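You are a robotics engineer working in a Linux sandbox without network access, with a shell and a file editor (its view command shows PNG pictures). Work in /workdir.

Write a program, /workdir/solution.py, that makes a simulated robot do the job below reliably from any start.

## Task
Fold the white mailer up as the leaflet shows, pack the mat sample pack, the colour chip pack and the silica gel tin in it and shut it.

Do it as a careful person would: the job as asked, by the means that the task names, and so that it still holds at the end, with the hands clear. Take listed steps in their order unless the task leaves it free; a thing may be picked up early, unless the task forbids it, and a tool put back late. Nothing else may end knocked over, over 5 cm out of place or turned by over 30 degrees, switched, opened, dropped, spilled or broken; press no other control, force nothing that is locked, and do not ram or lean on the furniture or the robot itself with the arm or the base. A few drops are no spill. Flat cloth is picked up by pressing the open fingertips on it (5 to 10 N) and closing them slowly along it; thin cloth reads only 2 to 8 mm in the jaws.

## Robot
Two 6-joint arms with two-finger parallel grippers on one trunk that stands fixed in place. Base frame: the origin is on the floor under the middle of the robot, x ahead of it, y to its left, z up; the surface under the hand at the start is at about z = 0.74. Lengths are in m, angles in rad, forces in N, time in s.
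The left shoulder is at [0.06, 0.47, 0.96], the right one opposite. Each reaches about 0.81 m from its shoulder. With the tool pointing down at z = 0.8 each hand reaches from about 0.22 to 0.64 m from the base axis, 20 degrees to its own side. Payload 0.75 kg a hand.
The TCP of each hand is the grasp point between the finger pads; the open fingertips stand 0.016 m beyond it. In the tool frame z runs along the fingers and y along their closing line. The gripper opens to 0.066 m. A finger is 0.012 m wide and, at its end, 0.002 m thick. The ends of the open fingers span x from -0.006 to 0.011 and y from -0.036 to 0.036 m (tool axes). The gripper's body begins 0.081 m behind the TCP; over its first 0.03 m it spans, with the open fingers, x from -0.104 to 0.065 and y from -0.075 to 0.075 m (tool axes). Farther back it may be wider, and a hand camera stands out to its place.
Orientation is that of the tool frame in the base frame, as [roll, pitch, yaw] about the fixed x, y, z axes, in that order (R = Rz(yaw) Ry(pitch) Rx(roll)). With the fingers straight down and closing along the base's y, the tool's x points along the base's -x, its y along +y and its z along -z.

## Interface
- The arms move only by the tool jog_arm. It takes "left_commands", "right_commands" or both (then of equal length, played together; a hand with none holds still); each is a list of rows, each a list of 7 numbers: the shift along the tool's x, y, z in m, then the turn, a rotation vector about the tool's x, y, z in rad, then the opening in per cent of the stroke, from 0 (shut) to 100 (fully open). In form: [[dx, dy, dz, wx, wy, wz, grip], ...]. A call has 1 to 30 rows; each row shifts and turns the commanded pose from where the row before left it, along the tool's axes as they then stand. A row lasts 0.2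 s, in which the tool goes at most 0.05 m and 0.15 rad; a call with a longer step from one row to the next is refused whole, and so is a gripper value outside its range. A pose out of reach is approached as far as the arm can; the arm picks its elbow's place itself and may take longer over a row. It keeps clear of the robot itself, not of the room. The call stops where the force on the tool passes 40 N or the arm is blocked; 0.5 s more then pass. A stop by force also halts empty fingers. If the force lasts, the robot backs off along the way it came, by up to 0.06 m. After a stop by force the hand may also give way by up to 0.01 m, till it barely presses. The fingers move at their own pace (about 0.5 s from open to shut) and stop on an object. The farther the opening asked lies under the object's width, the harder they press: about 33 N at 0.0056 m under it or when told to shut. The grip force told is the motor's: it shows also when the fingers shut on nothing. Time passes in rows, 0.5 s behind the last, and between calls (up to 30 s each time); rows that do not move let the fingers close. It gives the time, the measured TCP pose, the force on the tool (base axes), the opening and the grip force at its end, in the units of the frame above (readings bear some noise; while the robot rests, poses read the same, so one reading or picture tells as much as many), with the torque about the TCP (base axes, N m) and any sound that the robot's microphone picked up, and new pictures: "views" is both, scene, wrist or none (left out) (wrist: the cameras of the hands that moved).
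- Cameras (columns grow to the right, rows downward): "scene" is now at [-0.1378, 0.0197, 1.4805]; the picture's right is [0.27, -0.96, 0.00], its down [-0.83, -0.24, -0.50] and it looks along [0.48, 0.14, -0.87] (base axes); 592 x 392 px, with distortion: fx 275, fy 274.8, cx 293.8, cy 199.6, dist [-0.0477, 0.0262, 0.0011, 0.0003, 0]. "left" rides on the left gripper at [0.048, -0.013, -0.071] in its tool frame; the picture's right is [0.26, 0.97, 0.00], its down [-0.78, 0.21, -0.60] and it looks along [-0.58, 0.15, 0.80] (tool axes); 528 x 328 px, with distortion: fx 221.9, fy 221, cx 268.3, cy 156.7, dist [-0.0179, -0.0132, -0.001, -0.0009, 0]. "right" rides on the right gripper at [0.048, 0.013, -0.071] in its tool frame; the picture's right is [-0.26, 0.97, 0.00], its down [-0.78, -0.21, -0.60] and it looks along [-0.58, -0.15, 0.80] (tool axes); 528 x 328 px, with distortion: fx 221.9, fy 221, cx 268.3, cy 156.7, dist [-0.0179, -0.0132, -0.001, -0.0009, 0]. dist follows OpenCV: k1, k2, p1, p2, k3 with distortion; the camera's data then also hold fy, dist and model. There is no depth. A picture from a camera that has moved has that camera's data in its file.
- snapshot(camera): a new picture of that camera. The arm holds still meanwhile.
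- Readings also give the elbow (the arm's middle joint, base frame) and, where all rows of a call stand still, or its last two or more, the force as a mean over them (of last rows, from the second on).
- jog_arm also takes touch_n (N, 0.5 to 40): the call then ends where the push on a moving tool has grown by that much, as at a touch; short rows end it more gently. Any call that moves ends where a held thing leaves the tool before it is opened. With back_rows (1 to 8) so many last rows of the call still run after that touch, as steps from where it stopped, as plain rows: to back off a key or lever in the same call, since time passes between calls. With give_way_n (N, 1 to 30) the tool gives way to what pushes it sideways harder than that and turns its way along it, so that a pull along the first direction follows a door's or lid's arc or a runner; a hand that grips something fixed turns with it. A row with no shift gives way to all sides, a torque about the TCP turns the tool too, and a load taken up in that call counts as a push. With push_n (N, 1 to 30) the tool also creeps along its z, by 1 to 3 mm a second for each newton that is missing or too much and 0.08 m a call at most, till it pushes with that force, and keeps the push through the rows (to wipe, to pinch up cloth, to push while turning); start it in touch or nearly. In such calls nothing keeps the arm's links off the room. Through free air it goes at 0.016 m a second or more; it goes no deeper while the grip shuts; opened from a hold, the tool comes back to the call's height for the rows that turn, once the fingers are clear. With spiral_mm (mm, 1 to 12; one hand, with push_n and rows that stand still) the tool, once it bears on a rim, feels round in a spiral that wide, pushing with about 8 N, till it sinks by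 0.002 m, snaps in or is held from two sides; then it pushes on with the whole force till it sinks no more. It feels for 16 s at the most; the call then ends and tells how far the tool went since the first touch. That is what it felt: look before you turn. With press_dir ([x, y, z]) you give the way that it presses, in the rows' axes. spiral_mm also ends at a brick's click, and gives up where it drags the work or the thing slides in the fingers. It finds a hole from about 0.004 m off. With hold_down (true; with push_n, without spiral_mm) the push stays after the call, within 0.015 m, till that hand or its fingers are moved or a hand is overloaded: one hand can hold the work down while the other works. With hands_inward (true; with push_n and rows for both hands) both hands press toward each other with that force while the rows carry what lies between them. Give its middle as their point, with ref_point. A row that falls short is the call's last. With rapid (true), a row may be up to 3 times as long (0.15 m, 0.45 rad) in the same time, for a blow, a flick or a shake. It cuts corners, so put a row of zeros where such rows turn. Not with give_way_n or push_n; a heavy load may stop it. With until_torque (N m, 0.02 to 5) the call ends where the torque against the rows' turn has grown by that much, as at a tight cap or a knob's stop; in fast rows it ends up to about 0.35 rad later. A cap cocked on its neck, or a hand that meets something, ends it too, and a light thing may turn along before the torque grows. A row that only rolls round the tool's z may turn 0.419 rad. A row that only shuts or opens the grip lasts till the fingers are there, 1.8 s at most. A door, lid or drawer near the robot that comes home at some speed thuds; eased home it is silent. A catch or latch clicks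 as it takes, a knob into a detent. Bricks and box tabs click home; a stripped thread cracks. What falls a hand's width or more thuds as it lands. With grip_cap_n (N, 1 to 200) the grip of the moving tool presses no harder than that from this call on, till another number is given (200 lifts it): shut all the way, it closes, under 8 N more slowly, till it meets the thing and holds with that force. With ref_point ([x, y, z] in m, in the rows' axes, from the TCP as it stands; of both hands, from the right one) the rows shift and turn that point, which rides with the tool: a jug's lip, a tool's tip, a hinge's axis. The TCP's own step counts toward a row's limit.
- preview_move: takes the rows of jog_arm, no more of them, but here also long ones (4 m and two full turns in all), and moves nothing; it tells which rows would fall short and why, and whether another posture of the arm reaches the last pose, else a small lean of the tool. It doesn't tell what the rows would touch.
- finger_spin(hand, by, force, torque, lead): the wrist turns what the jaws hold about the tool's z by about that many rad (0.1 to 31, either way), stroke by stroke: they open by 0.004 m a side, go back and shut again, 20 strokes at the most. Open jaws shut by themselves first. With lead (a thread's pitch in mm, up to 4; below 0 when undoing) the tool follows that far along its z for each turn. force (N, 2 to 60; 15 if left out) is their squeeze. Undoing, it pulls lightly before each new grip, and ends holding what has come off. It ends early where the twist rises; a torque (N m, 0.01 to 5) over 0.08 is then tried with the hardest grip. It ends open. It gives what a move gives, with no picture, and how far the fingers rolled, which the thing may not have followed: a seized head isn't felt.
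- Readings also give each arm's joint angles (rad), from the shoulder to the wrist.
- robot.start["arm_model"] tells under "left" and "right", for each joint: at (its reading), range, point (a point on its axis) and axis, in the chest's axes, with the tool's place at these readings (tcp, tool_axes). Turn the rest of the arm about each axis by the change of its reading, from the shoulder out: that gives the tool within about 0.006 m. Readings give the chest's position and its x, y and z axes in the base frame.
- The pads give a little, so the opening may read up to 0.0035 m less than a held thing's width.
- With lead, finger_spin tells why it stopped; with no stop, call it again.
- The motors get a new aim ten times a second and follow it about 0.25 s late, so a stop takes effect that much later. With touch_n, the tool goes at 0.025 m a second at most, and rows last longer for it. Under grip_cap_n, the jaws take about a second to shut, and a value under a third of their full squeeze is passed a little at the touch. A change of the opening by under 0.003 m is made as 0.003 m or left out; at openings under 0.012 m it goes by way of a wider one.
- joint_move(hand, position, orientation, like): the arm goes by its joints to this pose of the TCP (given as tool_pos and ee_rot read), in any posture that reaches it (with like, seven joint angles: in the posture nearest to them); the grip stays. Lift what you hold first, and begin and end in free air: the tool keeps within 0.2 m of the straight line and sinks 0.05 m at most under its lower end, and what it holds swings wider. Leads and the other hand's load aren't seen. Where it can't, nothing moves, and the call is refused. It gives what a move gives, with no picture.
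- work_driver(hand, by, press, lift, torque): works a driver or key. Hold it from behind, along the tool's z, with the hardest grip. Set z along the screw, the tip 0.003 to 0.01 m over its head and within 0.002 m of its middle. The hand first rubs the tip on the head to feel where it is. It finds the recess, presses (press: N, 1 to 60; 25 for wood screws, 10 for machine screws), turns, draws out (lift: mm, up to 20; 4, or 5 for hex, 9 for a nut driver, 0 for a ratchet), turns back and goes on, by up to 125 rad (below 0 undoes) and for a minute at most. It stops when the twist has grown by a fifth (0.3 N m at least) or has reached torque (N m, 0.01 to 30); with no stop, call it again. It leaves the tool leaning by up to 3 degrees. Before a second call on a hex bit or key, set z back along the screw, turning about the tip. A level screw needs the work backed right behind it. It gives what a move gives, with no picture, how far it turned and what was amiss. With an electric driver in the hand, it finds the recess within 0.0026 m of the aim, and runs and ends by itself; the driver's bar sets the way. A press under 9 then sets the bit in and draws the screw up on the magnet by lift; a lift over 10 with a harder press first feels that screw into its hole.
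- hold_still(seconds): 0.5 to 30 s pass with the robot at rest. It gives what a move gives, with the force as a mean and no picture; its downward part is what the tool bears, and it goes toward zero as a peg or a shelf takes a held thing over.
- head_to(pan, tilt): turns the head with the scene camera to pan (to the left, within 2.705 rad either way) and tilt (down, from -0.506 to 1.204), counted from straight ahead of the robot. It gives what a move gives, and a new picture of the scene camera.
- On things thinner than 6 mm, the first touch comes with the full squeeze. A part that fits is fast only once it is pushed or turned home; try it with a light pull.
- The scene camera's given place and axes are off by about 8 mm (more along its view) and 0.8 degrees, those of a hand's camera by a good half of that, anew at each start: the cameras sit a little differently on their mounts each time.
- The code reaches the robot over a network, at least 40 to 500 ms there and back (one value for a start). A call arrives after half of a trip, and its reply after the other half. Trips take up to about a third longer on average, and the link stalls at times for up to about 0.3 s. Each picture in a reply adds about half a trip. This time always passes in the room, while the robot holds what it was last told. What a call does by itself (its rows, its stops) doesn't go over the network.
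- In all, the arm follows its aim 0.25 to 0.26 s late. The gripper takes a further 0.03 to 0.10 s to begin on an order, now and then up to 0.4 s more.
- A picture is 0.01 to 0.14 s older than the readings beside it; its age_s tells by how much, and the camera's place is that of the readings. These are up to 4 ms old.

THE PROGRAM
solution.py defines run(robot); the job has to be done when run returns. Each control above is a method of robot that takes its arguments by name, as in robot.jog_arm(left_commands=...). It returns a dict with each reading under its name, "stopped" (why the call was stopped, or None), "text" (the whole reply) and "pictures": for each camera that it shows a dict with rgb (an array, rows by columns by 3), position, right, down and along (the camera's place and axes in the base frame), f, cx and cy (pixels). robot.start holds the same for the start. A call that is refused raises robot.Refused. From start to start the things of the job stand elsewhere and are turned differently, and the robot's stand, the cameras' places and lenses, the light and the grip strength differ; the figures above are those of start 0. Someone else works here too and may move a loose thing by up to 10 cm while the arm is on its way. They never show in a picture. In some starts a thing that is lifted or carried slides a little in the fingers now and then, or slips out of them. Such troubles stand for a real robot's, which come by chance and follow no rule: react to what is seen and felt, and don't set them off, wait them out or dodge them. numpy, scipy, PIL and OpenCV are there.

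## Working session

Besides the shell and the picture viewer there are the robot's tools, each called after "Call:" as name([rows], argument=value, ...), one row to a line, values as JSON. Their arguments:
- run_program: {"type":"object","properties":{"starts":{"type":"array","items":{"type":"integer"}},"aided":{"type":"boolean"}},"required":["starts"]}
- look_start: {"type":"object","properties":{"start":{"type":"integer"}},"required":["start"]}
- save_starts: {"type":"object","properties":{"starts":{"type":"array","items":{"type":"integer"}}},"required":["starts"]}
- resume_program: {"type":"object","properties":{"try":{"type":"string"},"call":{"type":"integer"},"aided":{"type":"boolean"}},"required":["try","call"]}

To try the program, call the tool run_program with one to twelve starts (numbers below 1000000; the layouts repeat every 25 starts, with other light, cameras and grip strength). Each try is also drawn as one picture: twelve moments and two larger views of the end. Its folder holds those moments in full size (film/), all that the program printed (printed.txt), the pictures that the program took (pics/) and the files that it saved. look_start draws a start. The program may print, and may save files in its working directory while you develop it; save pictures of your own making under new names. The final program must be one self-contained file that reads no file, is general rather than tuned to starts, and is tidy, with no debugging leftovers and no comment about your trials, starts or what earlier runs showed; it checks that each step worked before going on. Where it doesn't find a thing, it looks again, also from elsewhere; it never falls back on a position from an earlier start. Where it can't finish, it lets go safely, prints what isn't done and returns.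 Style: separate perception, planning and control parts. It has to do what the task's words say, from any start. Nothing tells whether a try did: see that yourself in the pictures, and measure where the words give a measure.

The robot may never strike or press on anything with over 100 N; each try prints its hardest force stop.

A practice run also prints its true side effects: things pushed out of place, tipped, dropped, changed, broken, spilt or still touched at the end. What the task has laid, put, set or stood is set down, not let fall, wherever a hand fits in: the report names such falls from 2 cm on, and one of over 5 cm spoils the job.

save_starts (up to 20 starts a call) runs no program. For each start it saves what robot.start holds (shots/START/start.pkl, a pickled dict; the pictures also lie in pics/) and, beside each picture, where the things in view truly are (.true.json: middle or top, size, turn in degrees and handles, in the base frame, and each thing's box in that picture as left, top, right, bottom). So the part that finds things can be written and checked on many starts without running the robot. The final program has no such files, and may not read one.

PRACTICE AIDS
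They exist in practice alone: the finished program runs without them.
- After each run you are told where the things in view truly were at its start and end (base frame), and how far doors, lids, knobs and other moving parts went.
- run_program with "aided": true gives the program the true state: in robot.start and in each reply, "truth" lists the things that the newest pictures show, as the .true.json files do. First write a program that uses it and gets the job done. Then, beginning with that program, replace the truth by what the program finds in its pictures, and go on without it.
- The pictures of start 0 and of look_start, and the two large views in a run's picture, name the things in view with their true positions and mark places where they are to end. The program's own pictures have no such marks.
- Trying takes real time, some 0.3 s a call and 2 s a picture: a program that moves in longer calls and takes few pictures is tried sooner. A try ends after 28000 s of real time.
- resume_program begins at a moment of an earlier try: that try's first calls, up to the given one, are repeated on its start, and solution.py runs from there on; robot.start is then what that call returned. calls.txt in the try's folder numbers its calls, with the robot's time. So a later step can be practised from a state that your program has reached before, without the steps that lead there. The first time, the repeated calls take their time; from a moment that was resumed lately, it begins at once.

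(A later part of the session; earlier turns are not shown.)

```bash
cd /workdir; cat src/c_control.py; cat dev.py
```

```text
# ======================================================================================
# Control
# ======================================================================================

GIVE = np.array([11, 2.6, 2.5, 12, 4, 30]) * 1e-3         # rad by which a joint yields to 1 N m
STICK = np.array([2.2, 3.2, 2.2, 2.4, 2.8, 2.2]) * 1e-3   # rad by which friction holds it back
GRIND = np.array([0, 1.25, 1.1, 0, 0, 0]) * 1e-3          # and how that grows per N m of load


def weight_torques(hand, q):
    _, tool, axes, points = linkage(hand, q)
    base, elbow, wrist = points[0], points[2], points[3]
    masses = np.array([0.79, 0.32, 0.41, 0.115, 0.65])
    centres = np.array([base + 0.72 * (elbow - base), elbow + 0.35 * (wrist - elbow),
                        elbow + 0.85 * (wrist - elbow), wrist + 0.047 * tool[:, 2],
                        wrist + 0.1 * tool[:, 2] - 0.015 * tool[:, 0]])
    moments = np.cross(centres[None] - points[:, None], -9.81 * UP) * masses[None, :, None]
    return np.sum(np.einsum('jmk,jk->jm', moments, axes) * np.triu(np.ones((6, 5)), -1), 1)


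class Goal:
    """Where the fingertips are to be, how far apart (None: as they are), and how they push."""

    def __init__(self, tip, axes, opening=None, push=(0.0, 0.0, 0.0)):
        self.tip, self.axes = np.array(tip, float), axes
        self.opening, self.push = opening, np.array(push, float)

    def but(self, shift=(0.0, 0.0, 0.0), **changes):
        values = dict(tip=self.tip + shift, axes=self.axes, opening=self.opening, push=self.push)
        return Goal(**(values | changes))


class Arm:
    """One arm's state, and the commands that make up for its sag, friction and offsets."""

    def __init__(self, hand, calibration):
        self.hand, self.calibration = hand, calibration
        self.goal = self.command = self.aim = None
        self.drag, self.effort, self.trim, self.bend = np.zeros(6), np.zeros(6), np.zeros(6), 1

    def read(self, reply):
        self.tcp = np.array(reply[self.hand + '_tool_pos'], float)
        self.tool = Rotation.from_euler('xyz', reply[self.hand + '_ee_rot']).as_matrix()
        self.opening, self.force = reply[self.hand + '_opening'], np.array(reply[self.hand + '_contact_force'])
        self.torque = np.array(reply[self.hand + '_torque'])
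        coarse = np.delete(reply[self.hand + '_joint angles'], 2)
        fine = inverse(self.hand, self.tcp, self.tool, np.copysign(1, coarse[4]))
        self.q = fine if fine is not None and np.abs(fine - coarse).max() < 0.012 else coarse

    @property
    def joints(self):
        return self.q + self.calibration.offsets[self.hand]

    @property
    def pose(self):
        """The fingertips' measured place and the tool's axes."""
        tcp, axes = forward(self.hand, self.joints)
        return tcp + axes @ TIP, axes

    def start_over(self):
        """After a stop the commanded pose is the measured one."""
        self.command, self.aim = (self.tcp, self.tool), self.joints
        self.goal = Goal(*self.pose, self.goal.opening)

    def seat(self, picture):
        """The camera's given pose in the tool frame."""
        place, axes = given_pose(picture)
        return self.tool.T @ (place - self.tcp), self.tool.T @ axes

    def solve(self, goal):
        q = posture(self.hand, goal.tip, goal.axes, self.bend)
        if q is None:
            raise Trouble(f'the {self.hand} hand does not reach {np.round(goal.tip, 3)}')
        return q

    def order(self, q, push):
        """The joint command that brings the arm from its last aim to rest at q, pushing so."""
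        tcp, tool, axes, points = linkage(self.hand, q)
        effort = np.cross(axes, tcp + tool @ TIP - points) @ push
        load = weight_torques(self.hand, q) - effort
        self.drag = np.clip(self.drag + (q - self.aim + GIVE * (effort - self.effort)) / 0.002, -1, 1)
        self.aim, self.effort = q, effort
        return (q - self.calibration.offsets[self.hand] + self.trim - GIVE * load
                + self.drag * (STICK + GRIND * np.abs(load)))

    def row_to(self, goal):
        """The jog row to a near goal. What exceeds a row's limits is left to the next one."""
        place, axes = forward(self.hand, self.order(self.solve(goal), goal.push))
        shift, twist = self.command[1].T @ (place - self.command[0]), turn_of(self.command[1].T @ axes)
        share = min(1.0, 0.049 / (np.linalg.norm(shift) + 1e-9), 0.148 / (np.linalg.norm(twist) + 1e-9))
        shift, twist = shift * share, twist * share
        self.command = self.command[0] + self.command[1] @ shift, self.command[1] @ turn(twist)
        self.goal = goal
        return [*map(float, shift), *map(float, twist), float(np.clip(100 * goal.opening / STROKE, 0, 100))]


def between(start, end, share):
    return Goal(start.tip + share * (end.tip - start.tip),
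                start.axes @ turn(share * turn_of(start.axes.T @ end.axes)),
                end.opening, start.push + share * (end.push - start.push))


class Refusal(Trouble):
    """The robot did not take a call, and nothing has moved."""


class Slip(Trouble):
    """What the jaws were closed on has given way or left them."""


class Hands:
    """Moves the two arms in true coordinates and takes the pictures."""

    def __init__(self, robot):
        self.robot, self.calibration = robot, Calibration()
        self.arms = {hand: Arm(hand, self.calibration) for hand in SIDE}
        self.clicks = 0
        self.take(robot.start)

    def take(self, reply):
        if 'left_tool_pos' in reply:
            for arm in self.arms.values():
                arm.read(reply)
        self.clicks += reply.get('text', '').count('click')
        return reply

    def call(self, control, **arguments):
        try:
            return self.take(getattr(self.robot, control)(**arguments))
        except self.robot.Refused as refusal:
            raise Refusal(f'{control} was refused: {refusal}') from None

    def jump(self, hand, goal, bend):
        """Go through free air by the joints. This also makes the commanded pose known."""
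        arm = self.arms[hand]
        arm.aim, arm.trim, arm.bend = arm.joints, np.zeros(6), bend
        q = arm.order(arm.solve(goal), goal.push)
        place, axes = forward(hand, q)
        reply = self.call('joint_move', hand=hand, position=place.tolist(), like=np.insert(q, 2, 0.0).tolist(),
                          orientation=Rotation.from_matrix(axes).as_euler('xyz').tolist())
        arm.command, arm.goal = (place, axes), goal.but(opening=arm.goal.opening if arm.goal else STROKE)
        self.check(reply, [hand])

    def check(self, reply, moved):
        if reply['stopped'] or 'approached as far' in reply['text']:
            for hand in SIDE:
                if hand in moved or hand + ' hand' in (reply['stopped'] or ''):
                    self.arms[hand].start_over()
            kind = Slip if 'left the tool' in (reply['stopped'] or '') else Trouble
            raise kind(f'a move ended early: {reply["stopped"] or "out of reach"}')

    def move(self, paths, pace=0.025, **options):
        """Follow lists of goals on straight lines, both hands in step; pace is in metres a row."""
        last = {hand: self.arms[hand].goal for hand in paths}
        steps = {hand: [] for hand in paths}
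        for index in range(max(map(len, paths.values()))):
            ends = {hand: path[min(index, len(path) - 1)] for hand, path in paths.items()}
            ends = {hand: end.but(opening=last[hand].opening) if end.opening is None else end
                    for hand, end in ends.items()}
            length = max(max(np.linalg.norm(end.tip - last[hand].tip) / pace,
                             np.linalg.norm(turn_of(last[hand].axes.T @ end.axes)) / min(0.11, 8 * pace),
                             np.linalg.norm(end.push - last[hand].push) / 4) for hand, end in ends.items())
            for hand, end in ends.items():
                steps[hand] += [between(last[hand], end, share) for share in spaced(0, 1, 1 / max(length, 1))]
            last = ends
        for hand, goals in steps.items():
            postures = [self.arms[hand].aim] + [self.arms[hand].solve(goal) for goal in goals]
            if np.abs(np.diff(postures, axis=0)).max() > 0.9:
                raise Trouble(f'the {hand} wrist would have to turn over')
        rows = {hand: [self.arms[hand].row_to(goal) for goal in goals] for hand, goals in steps.items()}
        for first in range(0, len(next(iter(rows.values()))), 30):
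            reply = self.call('jog_arm', **{hand + '_commands': rows[hand][first:first + 30] for hand in rows},
                              **options)
            self.check(reply, rows)

    def go(self, hand, *goals, **options):
        self.move({hand: list(goals)}, **options)

    def work(self, hand, *goals, **options):
        """Go to goals, also if the card gives way between the jaws."""
        for goal in goals:
            for _ in range(3):
                try:
                    self.go(hand, goal, goal, goal, **options)
                    break
                except Slip:
                    pass

    def settle(self, hand, within=1.0 * MM):
        """In free air, trim the joints' commands until the fingertips rest at their goal."""
        arm = self.arms[hand]
        for _ in range(3):
            if np.linalg.norm(arm.pose[0] - arm.goal.tip) < within:
                break
            arm.trim = arm.trim + 0.8 * np.clip(arm.aim - arm.joints, -0.015, 0.015)
            self.go(hand, arm.goal)

    def wait(self, seconds):
        self.call('hold_still', seconds=seconds)

    def picture(self, camera):
        return self.call('snapshot', camera=camera)['pictures'][camera]

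    def look(self, hand):
        arm, picture = self.arms[hand], self.picture(hand)
        return self.calibration.view(hand, picture, arm.q, arm.seat(picture))

    def look_from_head(self, pan, tilt):
        return View(self.call('head_to', pan=pan, tilt=tilt)['pictures']['scene'])


# ---------------------------------------------------------------- development harness
import pickle, os, time, traceback
np.set_printoptions(precision=1, suppress=True, linewidth=220)
_f = open('log.txt', 'w'); RESUME=None; STOP=None; EXP=None; MAXFAIL=3; TRACE=(); ONLY=None; STEPS=999; DONE=[]
def log(*a): print(*a, file=_f, flush=True)
TN={'front wall':'front','back wall':'back','lid':'lid','tuck flap':'tuck'}
for _w,_m in (('left','-'),('right','+')):
    for _a,_b in (('outer wall','outer'),('wall top','top'),('inner wall','inner'),('front ear','front ear'),('back ear','back ear'),('lid wing','wing')): TN[f'{_w} {_a}']=_b+_m
def short(k): return k.replace('front ear','FE').replace('back ear','BE').replace('outer','o').replace('inner','i').replace('top','t').replace('wing','w').replace('front','F').replace('back','B')
class Proxy:
    def __init__(s,robot,n=0): s.robot=robot; s.n=n; s.start=robot.start; s.Refused=robot.Refused; s.last=robot.start; s.F={}; s.P={}; s.said={}; s.step=''; s.note(robot.start)
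    def note(s,r):
        for t in r.get('truth') or []:
            if t['name'][13:] in TN and 'now' in t: s.F[TN[t['name'][13:]]]=t['now']
            elif t['name']=='white mailer' or t['name'] in PACK_SIZES:
                p=np.r_[np.array(t['centre'])*1000,t['yaw'],t['tilt']]; s.P[t['name']]=p; o=s.said.setdefault(t['name'],p)
                if np.abs(p-o)[:2].max()>7 and not (s.step.startswith(('slide','find')) if t['name']=='white mailer' else t['name'] in s.step and 'find' not in s.step and min(a.pose[0][2] for a in J.work.arms.values())<.762 or p[2]>760 or o[2]>760): log('   MOVED',s.n,t['name'][:6],o,'->',p)
                if np.abs(p-o)[:2].max()>7: s.said[t['name']]=p
    quiet=False
    def __getattr__(s,name):
        def f(**k):
            try: r=getattr(s.robot,name)(**k)
            except s.Refused as e: s.n+=1; log('   refused',s.n,name,str(e)[:150]); raise
            s.n+=1; s.last=r; s.note(r)
            ex=[l[:170] for l in r['text'].split('\n') if l and not l.startswith(('clock','left_','right_','chest','head','left joints','right joints','stops so'))]
            if ex and name!='snapshot': log('   !',s.n,*ex)
            if name=='jog_arm' and not s.quiet and not SPLIT and any(t in s.step for t in TRACE):
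                f_=sys._getframe(1)
                while f_.f_code.co_name in ('call','move','go','work','settle','bear_down','both'): f_=f_.f_back
                log('    .',s.n,f'{f_.f_code.co_name}:{f_.f_lineno}',*[err(h,r) for h in SIDE if h+'_commands' in k],*([s.P[n].astype(int) for n in PACK_SIZES if n in s.step and n in s.P] or [tru(ONLY)]))
            return r
        return f
import sys
def tru(only=None):
    P=J.work.hands.robot; b=P.P.get('white mailer'); return ('' if b is None else f"[{b[0]:.0f},{b[1]:.0f},{b[3]:.0f},t{b[4]:.0f}] ")+' '.join(sorted(f"{short(k)}={v:.0f}" for k,v in P.F.items() if abs(v)>2.5 and (only is None or k.startswith(only)) and not (k[-1] in '+-' and k[0]!='w' and (1 if k[-1]=='+' else -1) in J.work.locked)))
def err(h,r=None):
    a=J.work.arms[h]
    if r: a.read(r)
    p,R=a.pose; A=(J.work.box or BENCH).axes; return f"{h[0]} e{np.round(A.T@(p-a.goal.tip)*1000).astype(int)} F{np.round(A.T@a.force).astype(int)} o{a.opening*1000:.1f} g{J.work.hands.robot.last.get(h+'_grasp_force')}".replace('  ',' ').replace('[ ','[')
def flat(o):
    if isinstance(o,Counter): return o
    if isinstance(o,dict): return {k:flat(v) for k,v in o.items()}
    if type(o) in (list,tuple): return type(o)(flat(v) for v in o)
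    if type(o).__name__=='View': return ('VIEW',o.picture,o.place,o.axes,o.doubt)
    if type(o).__name__ in ('Goal','Mailer','Pack'): return ('OBJ',type(o).__name__,flat(o.__dict__))
    return o
def unflat(o):
    if isinstance(o,Counter): return o
    if isinstance(o,dict): return {k:unflat(v) for k,v in o.items()}
    if type(o) is tuple and len(o)==5 and isinstance(o[0],str) and o[0]=='VIEW': return View(*o[1:])
    if type(o) is tuple and len(o)==3 and isinstance(o[0],str) and o[0]=='OBJ':
        x=object.__new__(globals()[o[1]]); x.__dict__.update(unflat(o[2])); return x
    if type(o) in (list,tuple): return type(o)(unflat(v) for v in o)
    return o
def mark():
    W=J.work; P=W.hands.robot
    pickle.dump(flat(dict(n=P.n,F=P.F,P=P.P,tries=J.tries,work={k:v for k,v in W.__dict__.items() if k not in('hands','arms')},cal=W.hands.calibration.__dict__,arms={h:{k:v for k,v in a.__dict__.items() if k!='calibration'} for h,a in W.arms.items()})),open(f'mark{P.n}.pkl','wb'))
def diff(b):
    P=J.work.hands.robot; t=P.P.get('white mailer')
    return ('' if t is None else f"d({b.x*1000-t[0]:.0f},{b.y*1000-t[1]:.0f},{np.degrees(wrap(b.yaw-np.radians(t[3]))):.0f}) ")+' '.join(f"{short(k)}:{v:.0f}" for k,v in b.folds.items() if (abs(P.F[k]-v)>4.5 and k[0]!='t' or abs(P.F[k]-v)>9 if k in P.F else abs(v)>2.5 and not P.F))
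class Stop(Exception): pass
_attempt=Job.attempt
def attempt(s,name,step):
    P=s.work.hands.robot; P.step=name; n=P.n; t=time.time(); mark()
    DONE.append(name)
    if STOP and STOP in name or s.tries[name]>=MAXFAIL+3*name.startswith(('find the mailer','slide','start')) or s.work.lost and len(DONE)>1 and 'find the mailer' in DONE[-2]  or len(DONE)>STEPS: log('stop before',name,n); raise Stop
    def wrapped():
        try: step()
        except Trouble as e:
            tb=[f for f in traceback.extract_tb(e.__traceback__) if f.name not in('wrapped','go','move','check','call')]; log('   TROUBLE',P.n,str(e)[:120],*[f'{f.name}:{f.lineno}' for f in tb],*[err(h) for h in SIDE if s.work.arms[h].goal],tru()); raise
    _attempt(s,name,wrapped); W=s.work
    x=''
    for k in PACK_SIZES:
        if k in name and k in P.P: x=f'true{P.P[k].astype(int)}'+(f' d({W.packs[k].x*1000-P.P[k][0]:.0f},{W.packs[k].y*1000-P.P[k][1]:.0f},{(np.degrees(W.packs[k].yaw)-P.P[k][3]+90)%180-90:.0f})' if k in W.packs else '')
    if 'calib' in name: x=f'foot {np.interp([-.08,0,.08],W.bounds[:,1],W.bounds[:,0])*1000} {[k[0] for k in W.packs]} {[len(q) for q in W.hands.calibration.series]}'
    log(f'{n} {name.replace("the ","")} {time.time()-t:.0f}s:',x,*([tru(),'|',diff(W.box) if W.box else '',*SH] if not x or 'calib' in name else [])); SH.clear()
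Job.attempt=attempt
SH=[]; _track=track
def track(views,shapes,fixed):
    f=_track(views,shapes,fixed); P=J.work.hands.robot; SH.append(f'{f.agreeing}/{f.expected}')
    pickle.dump(flat(dict(views=views,shapes=shapes,fixed=fixed,F=P.F,P=P.P,step=P.step,got=f.mailer)),open(f'survey{P.n}.pkl','wb')); return f
SPLIT=(); _go0=Hands.go
def go_split(s,hand,*goals,**o):
    if sys._getframe(1).f_code.co_name in SPLIT and len(goals)>6 and any(t in s.robot.step for t in TRACE):
        s.robot.quiet=True
        try:
            for g in goals:
                _go0(s,hand,g,**o); log('    -',s.robot.n,np.round(J.work.box.local(g.tip)).astype(int),'p',np.round(J.work.box.axes.T@g.push).astype(int),err(hand),err(OTHER[hand]),tru(ONLY))
        finally: s.robot.quiet=False
    else: _go0(s,hand,*goals,**o)
Hands.go=go_split
_fib=find_in_box
def find_in_box(view,box,name,floor,under):
    p=_fib(view,box,name,floor,under); P=J.work.hands.robot; t=P.P.get(name)
    pickle.dump(flat(dict(view=view,box=box,name=name,floor=floor,P=P.P,under=list(under))),open(f'inbox{P.n}.pkl','wb'))
    log('   inbox',P.n,name[:5],p and (box.local(p.origin).astype(int),int(np.degrees(p.yaw-box.yaw))),'true',t is not None and (box.local(t[:3]*MM).astype(int),int((t[3]-np.degrees(box.yaw)+90)%180-90),t[4])); return p
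def run(robot):
    global J
    t0=time.time(); P=Proxy(robot); J=Job(P); W=J.work
    if RESUME:
        opts=[unflat(pickle.load(open(f'/workdir/runs/{r}/mark{n}.pkl','rb'))) for r,n in (RESUME if isinstance(RESUME,list) else [RESUME])]
        s=min(opts,key=lambda s:sum(np.linalg.norm(s['arms'][h]['tcp']-W.arms[h].tcp) for h in SIDE if 'left_tool_pos' in robot.start)+1e-3*sum(np.abs(s['P'][k]-P.P[k]).sum() for k in P.P if k in s['P'])+1e-3*sum(abs(s['F'][k]-P.F[k]) for k in P.F if k in s['F'])); P.n=s['n']; P.F=s['F']|P.F; P.P=s['P']|P.P; W.__dict__.update(s['work']); W.packed=W.packed if isinstance(W.packed,dict) else {k:Pack(k,W.box.x,W.box.y,W.box.yaw) for k in W.packed}; W.hands.calibration.__dict__.update(s['cal']); J.tries=Counter({k:v for k,v in s['tries'].items() if k.startswith(('square','press'))})
        for h,a in W.arms.items(): a.__dict__.update(s['arms'][h])
    try:
        log('END',EXP(W) if EXP else J.do()); W.park(); W.hands.wait(20); W.hands.picture('scene'); log('final',tru(),*[P.P.get(k) for k in PACK_SIZES])
    except Stop: pass
    except Exception: log(traceback.format_exc()[-900:])
    log('calls',P.n,'time',round(time.time()-t0),'cpu',round(time.process_time()))
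```

```bash
cd /workdir; sed -n 1,300p src/d_planning.py
```

```text
# ======================================================================================
# Planning
# ======================================================================================

def parked(hand):
    return Goal([0.27, 0.42 * SIDE[hand], 0.98], pointing(-25 * SIDE[hand], 85))


def choose_bend(hand, goals):
    """The wrist's bend with which a path can be followed, and the room that it leaves to the limits."""
    steps = goals[:1] + [between(a, b, share) for a, b in zip(goals, goals[1:]) for share in spaced(
        0, 1, 1 / max(1, np.linalg.norm(b.tip - a.tip) / 0.02, np.linalg.norm(turn_of(a.axes.T @ b.axes)) / 0.08))]
    best = (1, -1.0)
    for bend in (1, -1):
        qs = [posture(hand, step.tip, step.axes, bend) for step in steps]
        if all(q is not None for q in qs) and np.abs(np.diff(qs, axis=0)).max(initial=0) < 0.9:
            qs = np.array(qs)
            room = min(np.min(qs - Q_MIN), np.min(Q_MAX - qs), np.abs(qs[:, 4]).min())
            best = max(best, (bend, room if bend > 0 else 0.15 * room), key=lambda option: option[1])
    return best


def hand_cloud(hand, tip, axes, opening):
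    return tip + np.vstack([box_points(*box, 0.025) for box in hand_boxes(hand, opening)]) @ axes.T


LEAN = 0.25         # the leaflet leans back by at least this part of the height


def leaflet_cloud(bounds):
    return np.array([[x + LEAN * height, y, TABLE + height]
                     for x, y in bounds[::2] if x < 0.85 for height in np.arange(0, 0.28, 0.03)]).reshape(-1, 3)


class Travel:
    """Plans joint moves that keep a hand clear of some points, the table and the robot's deck."""

    MARGIN = 0.03
    DECK = (0.215, 0.835)         # the deck ends at this x, and this is its top

    def __init__(self, hand, opening, obstacles, load=0.0):
        self.hand, self.obstacles, self.boxes = hand, obstacles, hand_boxes(hand, opening)
        if load:
            self.boxes = np.vstack([self.boxes, [[(-load, -0.03, -0.012), (load, 0.03, 0.008)]]])
        self.corners = np.vstack([box_points(*box, 1.0) for box in self.boxes])

    def clearance(self, tip, axes, floor=TABLE + 0.012):
        corners, points = tip + self.corners @ axes.T, (self.obstacles - tip) @ axes
        points = points[np.linalg.norm(points - [0, 0, -0.1], axis=1) < 0.19][:, None]
        apart = np.maximum(self.boxes[:, 0] - points, points - self.boxes[:, 1])
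        apart = np.linalg.norm(np.maximum(apart, 0), axis=2) + np.minimum(apart.max(2), 0)
        return min(apart.min(initial=1.0), corners[:, 2].min() - floor,
                   np.maximum(corners[:, 0] - self.DECK[0], corners[:, 2] - self.DECK[1]).min())

    def risk(self, start, end):
        """The cost of one move between two postures: one, and more for coming close or swinging wide."""
        shares = np.r_[0, spaced(0, 1, 0.09 / max(np.abs(end - start)[:3].max() * 2, np.abs(end - start).max(), 0.3))]
        poses = [forward(self.hand, start + share * (end - start)) for share in shares]
        places = np.array([place for place, _ in poses])
        astray = np.linalg.norm(places - places[0] - shares[:, None] * (places[-1] - places[0]), axis=1).max()
        if astray > 0.17 or places[:, 2].min() < min(places[0, 2], places[-1, 2]) - 0.04:
            return 1e4
        gaps = np.array([self.clearance(place + axes @ TIP, axes) for place, axes in poses])
        wanted = np.clip(min(gaps[0], gaps[-1]) - 0.002, 0.015, self.MARGIN)
        return 1 + np.sum(np.maximum(wanted - gaps, 0) ** 2) / (5 * MM) ** 2

    def around(self, goal, bend):
        """Stations near a goal, farther from the work, each with its posture and the risk between the two."""
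        side, home = SIDE[self.hand], posture(self.hand, goal.tip, goal.axes, bend)
        stations = []
        for shift in ((0, 0, 0.07), (0, 0.08 * side, 0.05), (-0.02, 0.03 * side, 0.15), (-0.04, 0.14 * side, 0.14),
                      (-0.08, 0.08 * side, 0.22)):
            station = goal.but(shift)
            q = posture(self.hand, station.tip, station.axes, bend)
            if home is not None and q is not None:
                stations.append(([(station, bend)], q, self.risk(home, q)))
        return stations

    def plan(self, joints, goal, bend, detour=False):
        """Goals with their wrist bends that lead from a posture to a goal; with detour, by the parking place."""
        end, rest = posture(self.hand, goal.tip, goal.axes, bend), parked(self.hand)
        if end is None:
            raise Trouble(f'the {self.hand} hand does not reach {np.round(goal.tip, 3)}')
        if not detour and self.risk(joints, end) < 1.5:
            return [(goal, bend)]
        place, axes = forward(self.hand, joints)
        exits = [([], joints, 0.0)] + self.around(Goal(place + axes @ TIP, axes), np.copysign(1, joints[4]))
        entries = [([], end, 0.0)] + self.around(goal, bend)
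        middle = posture(self.hand, rest.tip, rest.axes)
        out, into = (min([(risk + self.risk(q, middle), legs) for legs, q, risk in stations], key=lambda o: o[0])
                     for stations in (exits, entries))
        best = (out[0] + into[0], out[1] + [(rest, 1)] + into[1])
        for (first, start, risk), (last, stop, more) in [(a, b) for a in exits for b in entries if not detour]:
            if risk + more + 1 < best[0]:
                best = min(best, (risk + more + self.risk(start, stop), first + last), key=lambda option: option[0])
        return best[1] + [(goal, bend)]


def viewpoint(hand, target, swing, elevation, roll, distance):
    """A goal from which the hand's camera looks at a target, or as near to it as is in reach."""
    side = SIDE[hand]
    axes = pointing(bearing(hand, target) + swing * side, elevation, roll * side)
    eye = target - distance * axes @ [-0.577, 0.153 * side, 0.802]
    tip = eye + axes @ (TIP - [0.048, -0.013 * side, -0.071])
    tip[2] = max(tip[2], TABLE + 0.09)
    for _ in range(20):
        q = posture(hand, tip, axes)
        if q is not None and q[2] > 0.45 and q[4] > 0.25:
            return Goal(tip, axes)
        tip[:2] += 0.015 * unit(shoulder(hand)[:2] - tip[:2])
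    return None


def finger_ends(axes, opening, sides=(1, -1)):
    """Corners of the fingers' ends, from the point between them."""
    return np.array([[x * MM, side * (opening / 2 + y * MM), 0.0]
                     for side in sides for x in (-5.5, 5.5) for y in (0, 2.6)]) @ axes.T


def finger_toward(axes, direction):
    """The side of the finger that lies farther in a direction."""
    return np.sign(axes[:, 1] @ direction)


def touching(point, normal, axes, opening=0.0, sides=(1, -1)):
    """A goal with the ends of these fingers on the surface through a point."""
    ends = finger_ends(axes, opening, sides)
    middle = ends.mean(0)
    return Goal(point - middle - normal * np.min((ends - middle) @ normal), axes, opening)


def pressing(point, axes, opening=0.0):
    """Goals that set the fingertips on a level surface."""
    return [touching(point + UP * height * MM, UP, axes, opening) for height in (30, 5, -1.5)]


# ------------------------------------------------------------------------- working a crease

MARK, HAND_AT = {1: '+', -1: '-'}, {1: 'right', -1: 'left'}
STARTED = 10                    # the fold from which a fingertip gets under a flap
OVERBENT = 151                  # the fold from which a wall springs back to upright
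CREASE_STRENGTH = 1.15          # N m for each metre of crease while it gives
CREASE_LENGTH = {'front': 189, 'back': 189, 'lid': 175, 'tuck': 165, 'front ear': 57, 'back ear': 57,
                 'wing': 92, 'outer': 107, 'top': 99, 'inner': 99}


def crease_torque(name):
    return CREASE_STRENGTH * CREASE_LENGTH[name.rstrip('+-')] * MM


def resting(fold):
    """The fold to which a crease springs back after it was held there."""
    return 0.595 * fold


def outer_normal(shape, name):
    return -shape.frame(name)[1][:, 2]


def push_on(shape, name, point, crease):
    """The force square on a panel's outer face that makes a crease give."""
    inward = -outer_normal(shape, name)
    panel = PANELS[crease]
    lever = np.cross(point - shape.at(panel.pivot, crease), inward) @ shape.frame(crease)[1] @ panel.axis
    return inward * crease_torque(crease) / max(lever, 0.025)


def on_face(shape, name, place, axes, opening=0.0, sides=(1, -1)):
    """A goal with fingertips behind a place on a panel's outer face, and the fingers just touching the panel."""
    normal = outer_normal(shape, name)
    goal = touching(shape.at([*place, 0], name), normal, axes, opening, sides)
    rim = (shape.at(np.c_[RIMS[name][0], np.zeros(len(RIMS[name][0]))], name) - goal.tip) @ axes / MM
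    gap, half = 0.0, opening / 2 / MM
    for side in sides:
        faces = np.array([[0, 0, 1], [0, 0, -1], [-1, 0, 0.34], [1, 0, 0.21], [0, side, 0.41], [0, -side, -0.085]])
        depths = [0, 97, 5.5, 5.5, half + 2.6, -half] - rim @ faces.T
        rates = faces @ (normal @ axes) + 1e-9
        leaving = np.min(np.where(rates < 0, -depths / rates, np.inf), 1)
        entering = np.max(np.where(rates > 0, -depths / rates, -np.inf), 1)
        gap = np.max(leaving[entering < leaving], initial=gap)
    return goal.but(normal * gap * MM)


def pinching(foot, outward, upright, tilt, span):
    """A goal with one fingertip at foot and the other that far outward, raised by tilt degrees."""
    axes = turn(np.cross(outward, UP) * np.radians(tilt)) @ upright
    return Goal(foot + axes[:, 1] * finger_toward(axes, outward) * span / 2, axes, span)


def blend(*keys, step=7.0):
    """Rows of numbers that lead through the key rows, their first number in small steps."""
    keys = np.array(keys, float)
    return np.vstack([keys[:1]] + [a + share * (b - a) for a, b in zip(keys, keys[1:])
                                   for share in spaced(0, 1, step / max(abs(b[0] - a[0]), 1e-6))[:, None]])


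def sided(box, s, azimuth, elevation, roll, lean=0.0):
    """Tool axes for work on the + side, or their mirror image for the - side, leaning away from the lid."""
    return turn(box.axes[:, 0] * np.radians(lean)) @ box.tool(90 + s * (azimuth - 90), elevation, s * roll)


class Stroke:
    """A fingertip's way while it bends a crease: goals with the folds that they are to bring about."""

    def __init__(self, hand, crease, away):
        self.hand, self.crease, self.away = hand, crease, away
        self.folds, self.goals = [], []

    def add(self, shape, name, goal, crease=None, squeeze=0.0):
        """Append a goal; its push grows over the first degrees to what makes the crease give."""
        self.folds.append(shape.folds[self.crease])
        share = min(1.0, (self.folds[-1] - self.folds[0]) / 25)
        if name in ('front', 'back'):       # folded this far, a wall has to bend its ears back as well
            share += np.interp(self.folds[-1], (134, 144), (0, 2))
        along = shape.frame(name)[1] @ PANELS[name].outward
        self.goals.append(goal.but(push=0.85 * share * push_on(shape, name, goal.tip, crease or self.crease)
                                   - squeeze * along))

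    def way_in(self):
        first = self.goals[0].but(push=np.zeros(3))
        return [first.but(self.away + UP * 0.07), first.but(self.away + UP * 0.015), first.but(self.away), first]

    def way_back(self):
        """Back along the way until the flap has sprung back."""
        rest = resting(self.folds[-1])
        return [goal.but(push=goal.push * np.clip((fold - rest) / (self.folds[-1] - rest), 0, 1))
                for fold, goal in zip(self.folds[::-1], self.goals[::-1]) if fold > rest - 22][1::2]


def stretch(keys, start, end, step=7.0):
    """Rows for folds from start to end, the other numbers read off between the key rows."""
    keys, folds = np.array(keys, float), np.r_[start, spaced(start, end, step)]
    return np.column_stack([folds] + [np.interp(folds, keys[:, 0], column) for column in keys.T[1:]])


def flap_stroke(box, s, crease, name, keys, start, end, away, squeeze=0.0):
    """Bend a crease by the outer face of a panel, with the finger that lies on that side.

    Each key row gives a fold, the place on the panel, the tool's azimuth, elevation and roll, and the opening.
    """
    stroke = Stroke(HAND_AT[s], crease, box.axes @ np.multiply(away, [s, 1, 1]) * MM)
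    for fold, x, y, azimuth, elevation, roll, opening in stretch(keys, start, end):
        shape, axes = box.folded({crease: fold}), sided(box, s, azimuth, elevation, roll)
        side = finger_toward(axes, outer_normal(shape, name))
        goal = on_face(shape, name, (s * x, y), axes, opening * MM, [side] if opening else (1, -1))
        stroke.add(shape, name, goal, crease, squeeze * np.clip((55 - fold) / 20, 0, 1))
    return stroke


def front_stroke(box, start, end, x):
    keys = ((10, x, -108, 92, 68, -90, 66), (30, x, -102, 95, 66, -90, 66), (60, x, -100, 100, 64, -90, 45),
            (95, x, -100, 105, 62, -90, 38))
    return flap_stroke(box, 1, 'front', 'front', keys, start, end, (0, -18, 0), 5.0)


def back_stroke(box, start, end):
    """Raise the back wall by the lid, with the fingers astride its wing."""
    keys = ((9, 72, 178, 165, 30, 70, 66), (20, 72, 178, 170, 24, 60, 66), (35, 72, 178, 180, 18, 58, 66),
            (50, 72, 178, 188, 16, 45, 66), (75, 68, 180, 200, 26, 20, 66), (100, 60, 182, 205, 34, 5, 66),
            (149, 60, 182, 205, 36, 0, 66))
    return flap_stroke(box, 1, 'back', 'lid', keys, start, end, (85, 0, 0))


def back_press(box, start):
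    """Lay the back wall over by the lid, which is too weak a lever for more; then slide down onto it and press."""
    keys = ((66, 78, 168, 185, 20, 90), (85, 72, 170, 195, 27, 90), (128, 64, 168, 205, 48, 80),
            (135, 60, 104, 205, 55, 75))
    stroke = Stroke('right', 'back', box.axes @ [0.045, 0.018, 0])
    for fold, x, y, *tool in stretch(keys, start, OVERBENT, 3.5):
        shape, name = box.folded({'back': fold}), 'lid' if y > PANELS['lid'].pivot[1] else 'back'
        stroke.add(shape, name, on_face(shape, name, (x, y), box.tool(*tool)), 'back')
        if fold > 128:
            stroke.goals[-1].push = -UP * 1.75 * np.linalg.norm(stroke.goals[-1].push)
    return stroke


def ear_stroke(box, wall, s):
    name = wall + ' ear' + MARK[s]
    keys = {'front': ((0, 130, -76, 168, 46, 0, 0), (140, 130, -76, 166, 45, 0, 0)),
            'back': ((0, 132, 74, 182, 41, -125, 0), (60, 130, 76, 168, 45, -100, 0),
                     (140, 130, 76, 166, 39, -100, 0))}[wall]
    return flap_stroke(box, s, name, name, keys, min(box.folds[name], 60) - 12, 142, (30, 5 * np.sign(keys[0][2]), 0))


def side_names(s):
    return [name + MARK[s] for name in ('outer', 'top', 'inner')]


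def raising_stroke(box, s):
    """Scoop a side wall up with the outer finger."""
    outer, top, inner = side_names(s)
    stroke, bent = Stroke(HAND_AT[s], outer, box.axes @ [0.02 * s, 0, 0]), box.folds[inner]
    for _, *folds, depth, elevation, roll, lean, opening in blend(
            (0, 0, 0, bent, 0.4 * bent, 67, -70, 2, 60), (25, 12, 6, max(bent, 27), 14, 66, -72, 6, 60),
            (100, 90, 8, 29, 22, 65, -78, 10, 50)):
        shape, axes = box.folded(dict(zip((outer, top, inner), folds))), sided(box, s, 180, elevation, roll, lean)
        goal = on_face(shape, inner, ((224.7 - depth) * s, 0), axes, opening * MM,
                       [finger_toward(axes, s * box.axes[:, 0])])
```

```bash
cd /workdir; sed -n 1,175p src/e_job.py
```

```text
# ======================================================================================
# The workplace: what is known of the things, and moving and looking among them
# ======================================================================================

LOCKED_SIDE = {'outer': 90.0, 'top': 86.0, 'inner': 93.0, 'front ear': 90.0, 'back ear': 90.0}
HEAD_LOOKS = ((0.0, 0.98), (0.35, 0.9), (-0.35, 0.9), (0.0, 0.7))
OUTLOOKS = ((0, 88, 0, 0.27), (-25, 62, 90, 0.24), (25, 62, -90, 0.24), (20, 60, 140, 0.25), (-20, 60, -140, 0.25),
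            (-35, 72, 0, 0.26), (0, 75, 60, 0.26), (0, 75, -60, 0.26))


class Workplace:
    def __init__(self, robot):
        self.hands = Hands(robot)
        self.arms = self.hands.arms
        self.box, self.bounds = None, np.array([[0.66, -0.4], [0.66, 0.4]])
        self.packs, self.packed, self.upright, self.locked = {}, {}, set(), set()
        self.overview, self.calibrated, self.lost = None, 0, False
        self.holder = self.just_measured = self.loading = None

    # ------------------------------------------------------------------------------ moving

    def obstacles(self, hand):
        other = self.arms[OTHER[hand]]
        return np.vstack([hand_cloud(other.hand, *other.pose, other.opening), leaflet_cloud(self.bounds)]
                         + ([self.box.cloud()] if self.box else []))

    def travel(self, hand, goal, *onward, load=0.0):
        """Bring a hand through free air to a goal, in a posture that suits the goals after it."""
        arm = self.arms[hand]
        travel, (bend, room) = Travel(hand, arm.opening, self.obstacles(hand), load), choose_bend(hand, [goal, *onward])
        if room < 0:
            raise Trouble(f'the {hand} hand does not reach all the way')
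        for detour in (False, True):
            try:
                for station, station_bend in travel.plan(arm.joints, goal, bend, detour):
                    self.hands.jump(hand, station, station_bend)
                return
            except Refusal:
                if detour:
                    raise

    def park(self, *hands):
        for hand in hands or SIDE:
            arm = self.arms[hand]
            if arm.goal is None or np.linalg.norm(arm.pose[0] - parked(hand).tip) > 0.02:
                self.travel(hand, parked(hand))

    def approach(self, hand, goals, *onward, pace=0.01):
        """Travel to the first goal, set the jaws there, and feel along the others up to the last."""
        self.travel(hand, *goals, *onward)
        self.hands.go(hand, goals[0], *goals[:-1], pace=pace)
        self.hands.settle(hand, 1.3 * MM)
        self.hands.go(hand, goals[-1], pace=0.007)

    def bear_down(self, force, *hands, inward=np.zeros(3)):
        """Press with about that force from where the fingertips come to rest."""
        self.holder = hands[0]
        for share in (0.5, 1.0):
            self.hands.move({hand: [self.arms[hand].goal.but(tip=self.arms[hand].pose[0],
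                                                             push=share * (inward - UP * force))] for hand in hands})

    def hold(self, hand, place, axes, force, opening=0.0):
        """Hold the blank down with one hand's fingertips."""
        path = pressing(self.box.at([*place, CARD]), axes, opening)
        above = path[0].but(UP * 0.06)
        self.travel(hand, above, *path)
        self.hands.go(hand, above, above, path[0], pace=0.015)
        self.hands.go(hand, *path, pace=0.01)
        self.bear_down(force, hand)

    def release(self, *hands, height=0.06):
        """Ease off where the fingertips are, then lift them."""
        eased = {hand: self.arms[hand].goal.but(tip=self.arms[hand].pose[0], push=np.zeros(3)) for hand in hands}
        self.hands.move({hand: [goal, goal.but(UP * 0.006), goal.but(UP * height)] for hand, goal in eased.items()},
                        pace=0.015)

    def let_go(self):
        """From wherever a step broke off: ease off, open the jaws and draw the hands back, the holding one last."""
        for hand in sorted(SIDE, key=lambda hand: hand == self.holder):
            arm = self.arms[hand]
            if arm.goal is None or arm.pose[0][2] > TABLE + 0.23:
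                continue
            eased = Goal(*arm.pose, arm.goal.opening)
            loose = eased.but(opening=STROKE) if arm.opening > 2 * MM else eased
            back = loose.but(-0.03 * loose.axes[:, 2])
            for goal in (eased, loose, back, back.but(-0.03 * loose.axes[:, 2] + UP * 0.03)):
                with suppress(Trouble):
                    self.hands.go(hand, goal, goal, pace=0.012, grip_cap_n=200)

    # ------------------------------------------------------------------ looking at the mailer

    def look_from(self, hand, target, *outlook):
        """A hand camera's view of a target, or None if there is no room for it."""
        goal = viewpoint(hand, target, *outlook)
        if goal is None or Travel(hand, STROKE, self.obstacles(hand)).clearance(goal.tip, goal.axes) < 0.015:
            return None
        self.travel(hand, goal)
        if self.arms[hand].opening < STROKE - 3 * MM:
            self.hands.go(hand, goal.but(opening=STROKE), goal, grip_cap_n=200)
        return self.hands.look(hand)

    def find_box(self):
        """Find the mailer from the head, in the shape that it is thought to have."""
        self.park()
        for look in HEAD_LOOKS:
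            view = self.hands.look_from_head(*look)
            box, score = find_mailer(view, self.box or BENCH)
            if score > 0.5:
                self.box = Fit([view], box, doubt=(10 * MM, 0.06), widths=(4, 3, 2.5)).mailer
                return view
        raise Trouble('the mailer is not to be seen')

    def calibrate(self, count):
        """Learn the arms' errors from so many pictures a hand of the flat blank, which must lie still meanwhile."""
        calibration, known = self.hands.calibration, self.box
        self.find_box()
        before = self.box
        calibration.begin_series(known if self.calibrated else before)
        used = Counter()
        for hand, arm in self.arms.items():
            for outlook in np.roll(OUTLOOKS, -3 * self.calibrated, 0):
                view = used[hand] < count and self.look_from(hand, calibration.blanks[-1].at([0, 50, 0]), *outlook)
                if view:
                    used[hand] += calibration.add(hand, view.picture, arm.q, arm.seat(view.picture), arm.opening)
            self.park(hand)
        view = self.find_box()
        shift, swing = self.box.away_from(before)
        if shift > 5 * MM or swing > 2 or min(used[hand] for hand in SIDE) < 2:
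            calibration.drop_series()
            raise Trouble('the blank was moved, or the hand cameras do not make it out')
        self.box, self.calibrated = calibration.blanks[-1], self.calibrated + 1
        view.doubt = (20 * MM, 0.02)
        view.place = view.place + self.box.origin - before.origin
        self.overview = Fit([view], self.box, doubt=(1e-6, 1e-6), widths=(4, 3, 2.5)).views[0]
        self.note_table(self.overview)

    def look_over(self):
        """A new view from the head, whose camera's pose is known from the calibration."""
        self.park()
        self.overview = View(self.hands.look_from_head(*HEAD_LOOKS[0]).picture, *self.overview.pose(), (2 * MM, 0.003))
        return self.overview

    def note_table(self, view):
        """Note where the packs lie and how far the table is free."""
        seen = {name: find_pack(view, name, self.box) for name in PACK_SIZES}
        bounds = far_bounds(view, self.box, [pack for pack in seen.values() if pack])
        self.bounds = np.minimum(bounds, self.bounds) if self.calibrated > 1 else bounds
        for name, pack in seen.items():
            if pack and (name not in self.packs or np.linalg.norm(pack.origin - self.packs[name].origin) > 0.02):
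                self.packs[name] = pack

    def locate(self, shapes):
        """The mailer's rough pose, from the head."""
        view = self.look_over()
        reach = 0.16 if shapes[0].folds['back'] > 24 else None
        found = max((find_mailer(view, shape, reach, 36) for shape in shapes), key=lambda option: option[1])[0]
        return Fit([view], found, doubt=(10 * MM, 0.06), widths=(4, 3, 2.5)).mailer

    def survey(self, *shapes):
        """Measure the mailer's pose and folds; it should be near one of the given shapes."""
        fixed = {name + MARK[s]: fold for s in self.locked for name, fold in LOCKED_SIDE.items()}
        fixed |= {'front': 89.5} if self.locked else {}
        shapes, self.lost = [shape.folded(fixed) for shape in shapes or [self.box]], True
        for attempt in range(3):
            if attempt or self.calibrated < 2:
                found = self.locate(shapes)
                shapes = [shape.placed(found.x, found.y, found.yaw) for shape in shapes]
            if self.calibrated < 2:
                self.box, self.lost = found, False
                return
            views = [self.look_from(hand, shapes[0].at([-25 * SIDE[hand], 15, 30]), swing, 80, 0, 0.29)
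                     for hand in SIDE for swing in (-29, 10)]
            views = [view for view in views if view]
```

```bash
cd /workdir; sed -n 300,345p src/d_planning.py; sed -n 175,200p src/e_job.py; grep -n "^def \|^class \|    def " src/e_job.py | sed -n 14,100p
```

```text
                       [finger_toward(axes, s * box.axes[:, 0])])
        stroke.add(shape, inner, goal, outer, 3.5 * np.clip(2 - folds[0] / 15, 0, 1))
    return stroke


def rolling_stroke(box, s):
    """Push a raised side wall over and down with the inner finger, while the outer one backs it.

    The finger starts close to the narrow top panel, so that its crease gives before the inner wall's.
    """
    names, outward = side_names(s), s * box.axes[:, 0]
    rest = [box.folds[name] for name in names]
    stroke = Stroke(HAND_AT[s], names[0], 0.02 * outer_normal(box, names[2]))
    for _, *folds, reach, elevation, roll, slack, force in blend(
            (0, *rest, 11, 62, -52, 25, 0), (40, 89, rest[1] + 3, rest[2] + 4, 8, 62, -70, 15, 2),
            (65, 91, 25, 32, 7, 64, -76, 10, 12), (125, 90, 90, 40, 8, 68, -84, 8, 12),
            (150, 90, 90, 58, 28, 79, -90, 5, 4), (170, 90, 86, 75, 42, 91, -90, 4, 3)):
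        shape = box.folded(dict(zip(names, np.maximum(folds, rest))))
        axes = sided(box, s, 180, elevation, roll, 12)
        side = finger_toward(axes, -outward)
        pusher = on_face(shape, names[2], ((166.2 + reach) * s, 0), axes, 0.0, [side]).tip
        across, normal = -side * axes[:, 1], outer_normal(shape, names[0])
        room = (shape.at([130 * s, 0, 0], names[0]) - pusher) @ normal + slack * MM
        opening = np.clip(room / max(across @ normal, 0.1), 0.013, STROKE)
        stroke.add(shape, names[2], Goal(pusher + across * opening / 2, axes, opening), names[2])
        stroke.goals[-1].push = -force * outer_normal(shape, names[2])
    return stroke


def holding(shape, name, place, heading, flip, opening=0.0, tilt=0.0):
    """A goal with the fingertips on both faces of a panel, pointing along it; heading is counted from its X."""
    frame = shape.frame(name)[1] @ rot_z(np.radians(heading)) @ rot_y(np.radians(tilt))
    axes = np.column_stack([flip * frame[:, 1], flip * frame[:, 2], frame[:, 0]])
    return Goal(shape.at([*place, CARD / 2], name), axes, opening)


# ------------------------------------------------------------------------ shutting the lid

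def on_lid(box, fold, opening=0.0):
    """A grip on the lid, across its wing."""
    return holding(box.folded({'lid': fold}), 'lid', (74, 186), 180, 1, opening)


def on_wing(box, s, lid, wing, opening=0.0):
    shape = box.folded({'lid': lid, 'wing+': wing, 'wing-': wing})
    return holding(shape, 'wing' + MARK[s], (112 * s, 184), -90 - 9 * s, s, opening, -3)
            views = [view for view in views if view]
            fit = views and track(views, shapes, fixed)
            if fit and fit.share > (0.45, 0.4, 0.33)[attempt]:
                self.box, self.lost = fit.mailer, False
                return
        raise Trouble('the mailer cannot be made out')

    def note_wall(self, wall):
        """Note a wall that stands upright of itself. If it is knocked back later, a nudge sets it right."""
        if self.box.folds[wall] > 85:
            self.upright.add(wall)

    def sight(self, hand):
        """Correct the mailer's pose by a look from where a hand is."""
        loose = [name for name, fold in self.box.folds.items() if fold > 5]
        fit = Fit([self.hands.look(hand)], self.box, loose, (8 * MM, 0.05), (20, 12, 8, 5, 3, 2.5), 4.0)
        if fit.share < 0.4 or fit.mailer.away_from(self.box)[0] > 0.015:
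            raise Trouble('the mailer is not where it was')
        self.box = fit.mailer

    # ------------------------------------------------------------------- looking at the packs

    def look_down(self, hand, target, distance, azimuth=105, elevation=100):
        """A view of a place on the table from the side, so that the deck does not hide it."""
        return self.look_from(hand, target, -azimuth - SIDE[hand] * bearing(hand, target), elevation, 0, distance)

139:    def look_over(self):
145:    def note_table(self, view):
154:    def locate(self, shapes):
161:    def survey(self, *shapes):
182:    def note_wall(self, wall):
187:    def sight(self, hand):
197:    def look_down(self, hand, target, distance, azimuth=105, elevation=100):
201:    def pack_views(self, name):
209:    def look_at_pack(self, hand, name):
220:    def seek_pack(self, name):
235:    def stack_top(self):
239:    def look_into_box(self, hand, name):
245:    def check_packed(self, hand, name):
252:def nearer_hand(pack):
262:def surroundings(work, hand, pack):
268:def pick_up(work, hand, name, target, steepest):
295:def check_grip(arm, pack):
300:def carry(work, hand, pack, over):
311:def drag(work, name):
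328:def set_aside(work, name, area):
348:def put_in(work, name):
375:def tamp(work, hand):
389:def recover(work, name):
393:    def on_table():
414:def slide(work, target):
436:def grip_wall(work, s, height):
445:def leave_wall(work, s):
452:def shift_by_wall(work, target, *sides):
467:def pinch_up(work, hand, name, place, azimuth, tilt, squeeze):
513:def reach(work, stroke):
521:def overbend(work, stroke, seconds, leave):
530:def prop_back(work):
544:def stood_up(box, wall):
548:def raise_front(work):
562:def raise_back(work):
575:def hold_for_side(work, s):
581:def turn_ears_in(work, s, walls):
596:def square_walls(work, walls):
613:def raise_side(work, s):
623:def roll_side(work, s):
660:def swing_lid(work, held, free, seconds):
680:def turn_wings_in(work):
684:    def both(goals_at, **options):
687:    def way(s):
713:def hold_by_ridge(work):
722:def leave_ridge(work):
727:def bend_tuck(work):
747:def shut_lid(work):
761:def press_lid(work):
778:class Job:
783:    def __init__(self, robot):
787:    def steps(self):
804:    def leeway(self):
815:    def arranging(self):
826:    def folding(self):
852:    def packing(self):
860:    def shutting(self):
873:    def attempt(self, name, step):
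888:    def do(self):
897:def run(robot):
```

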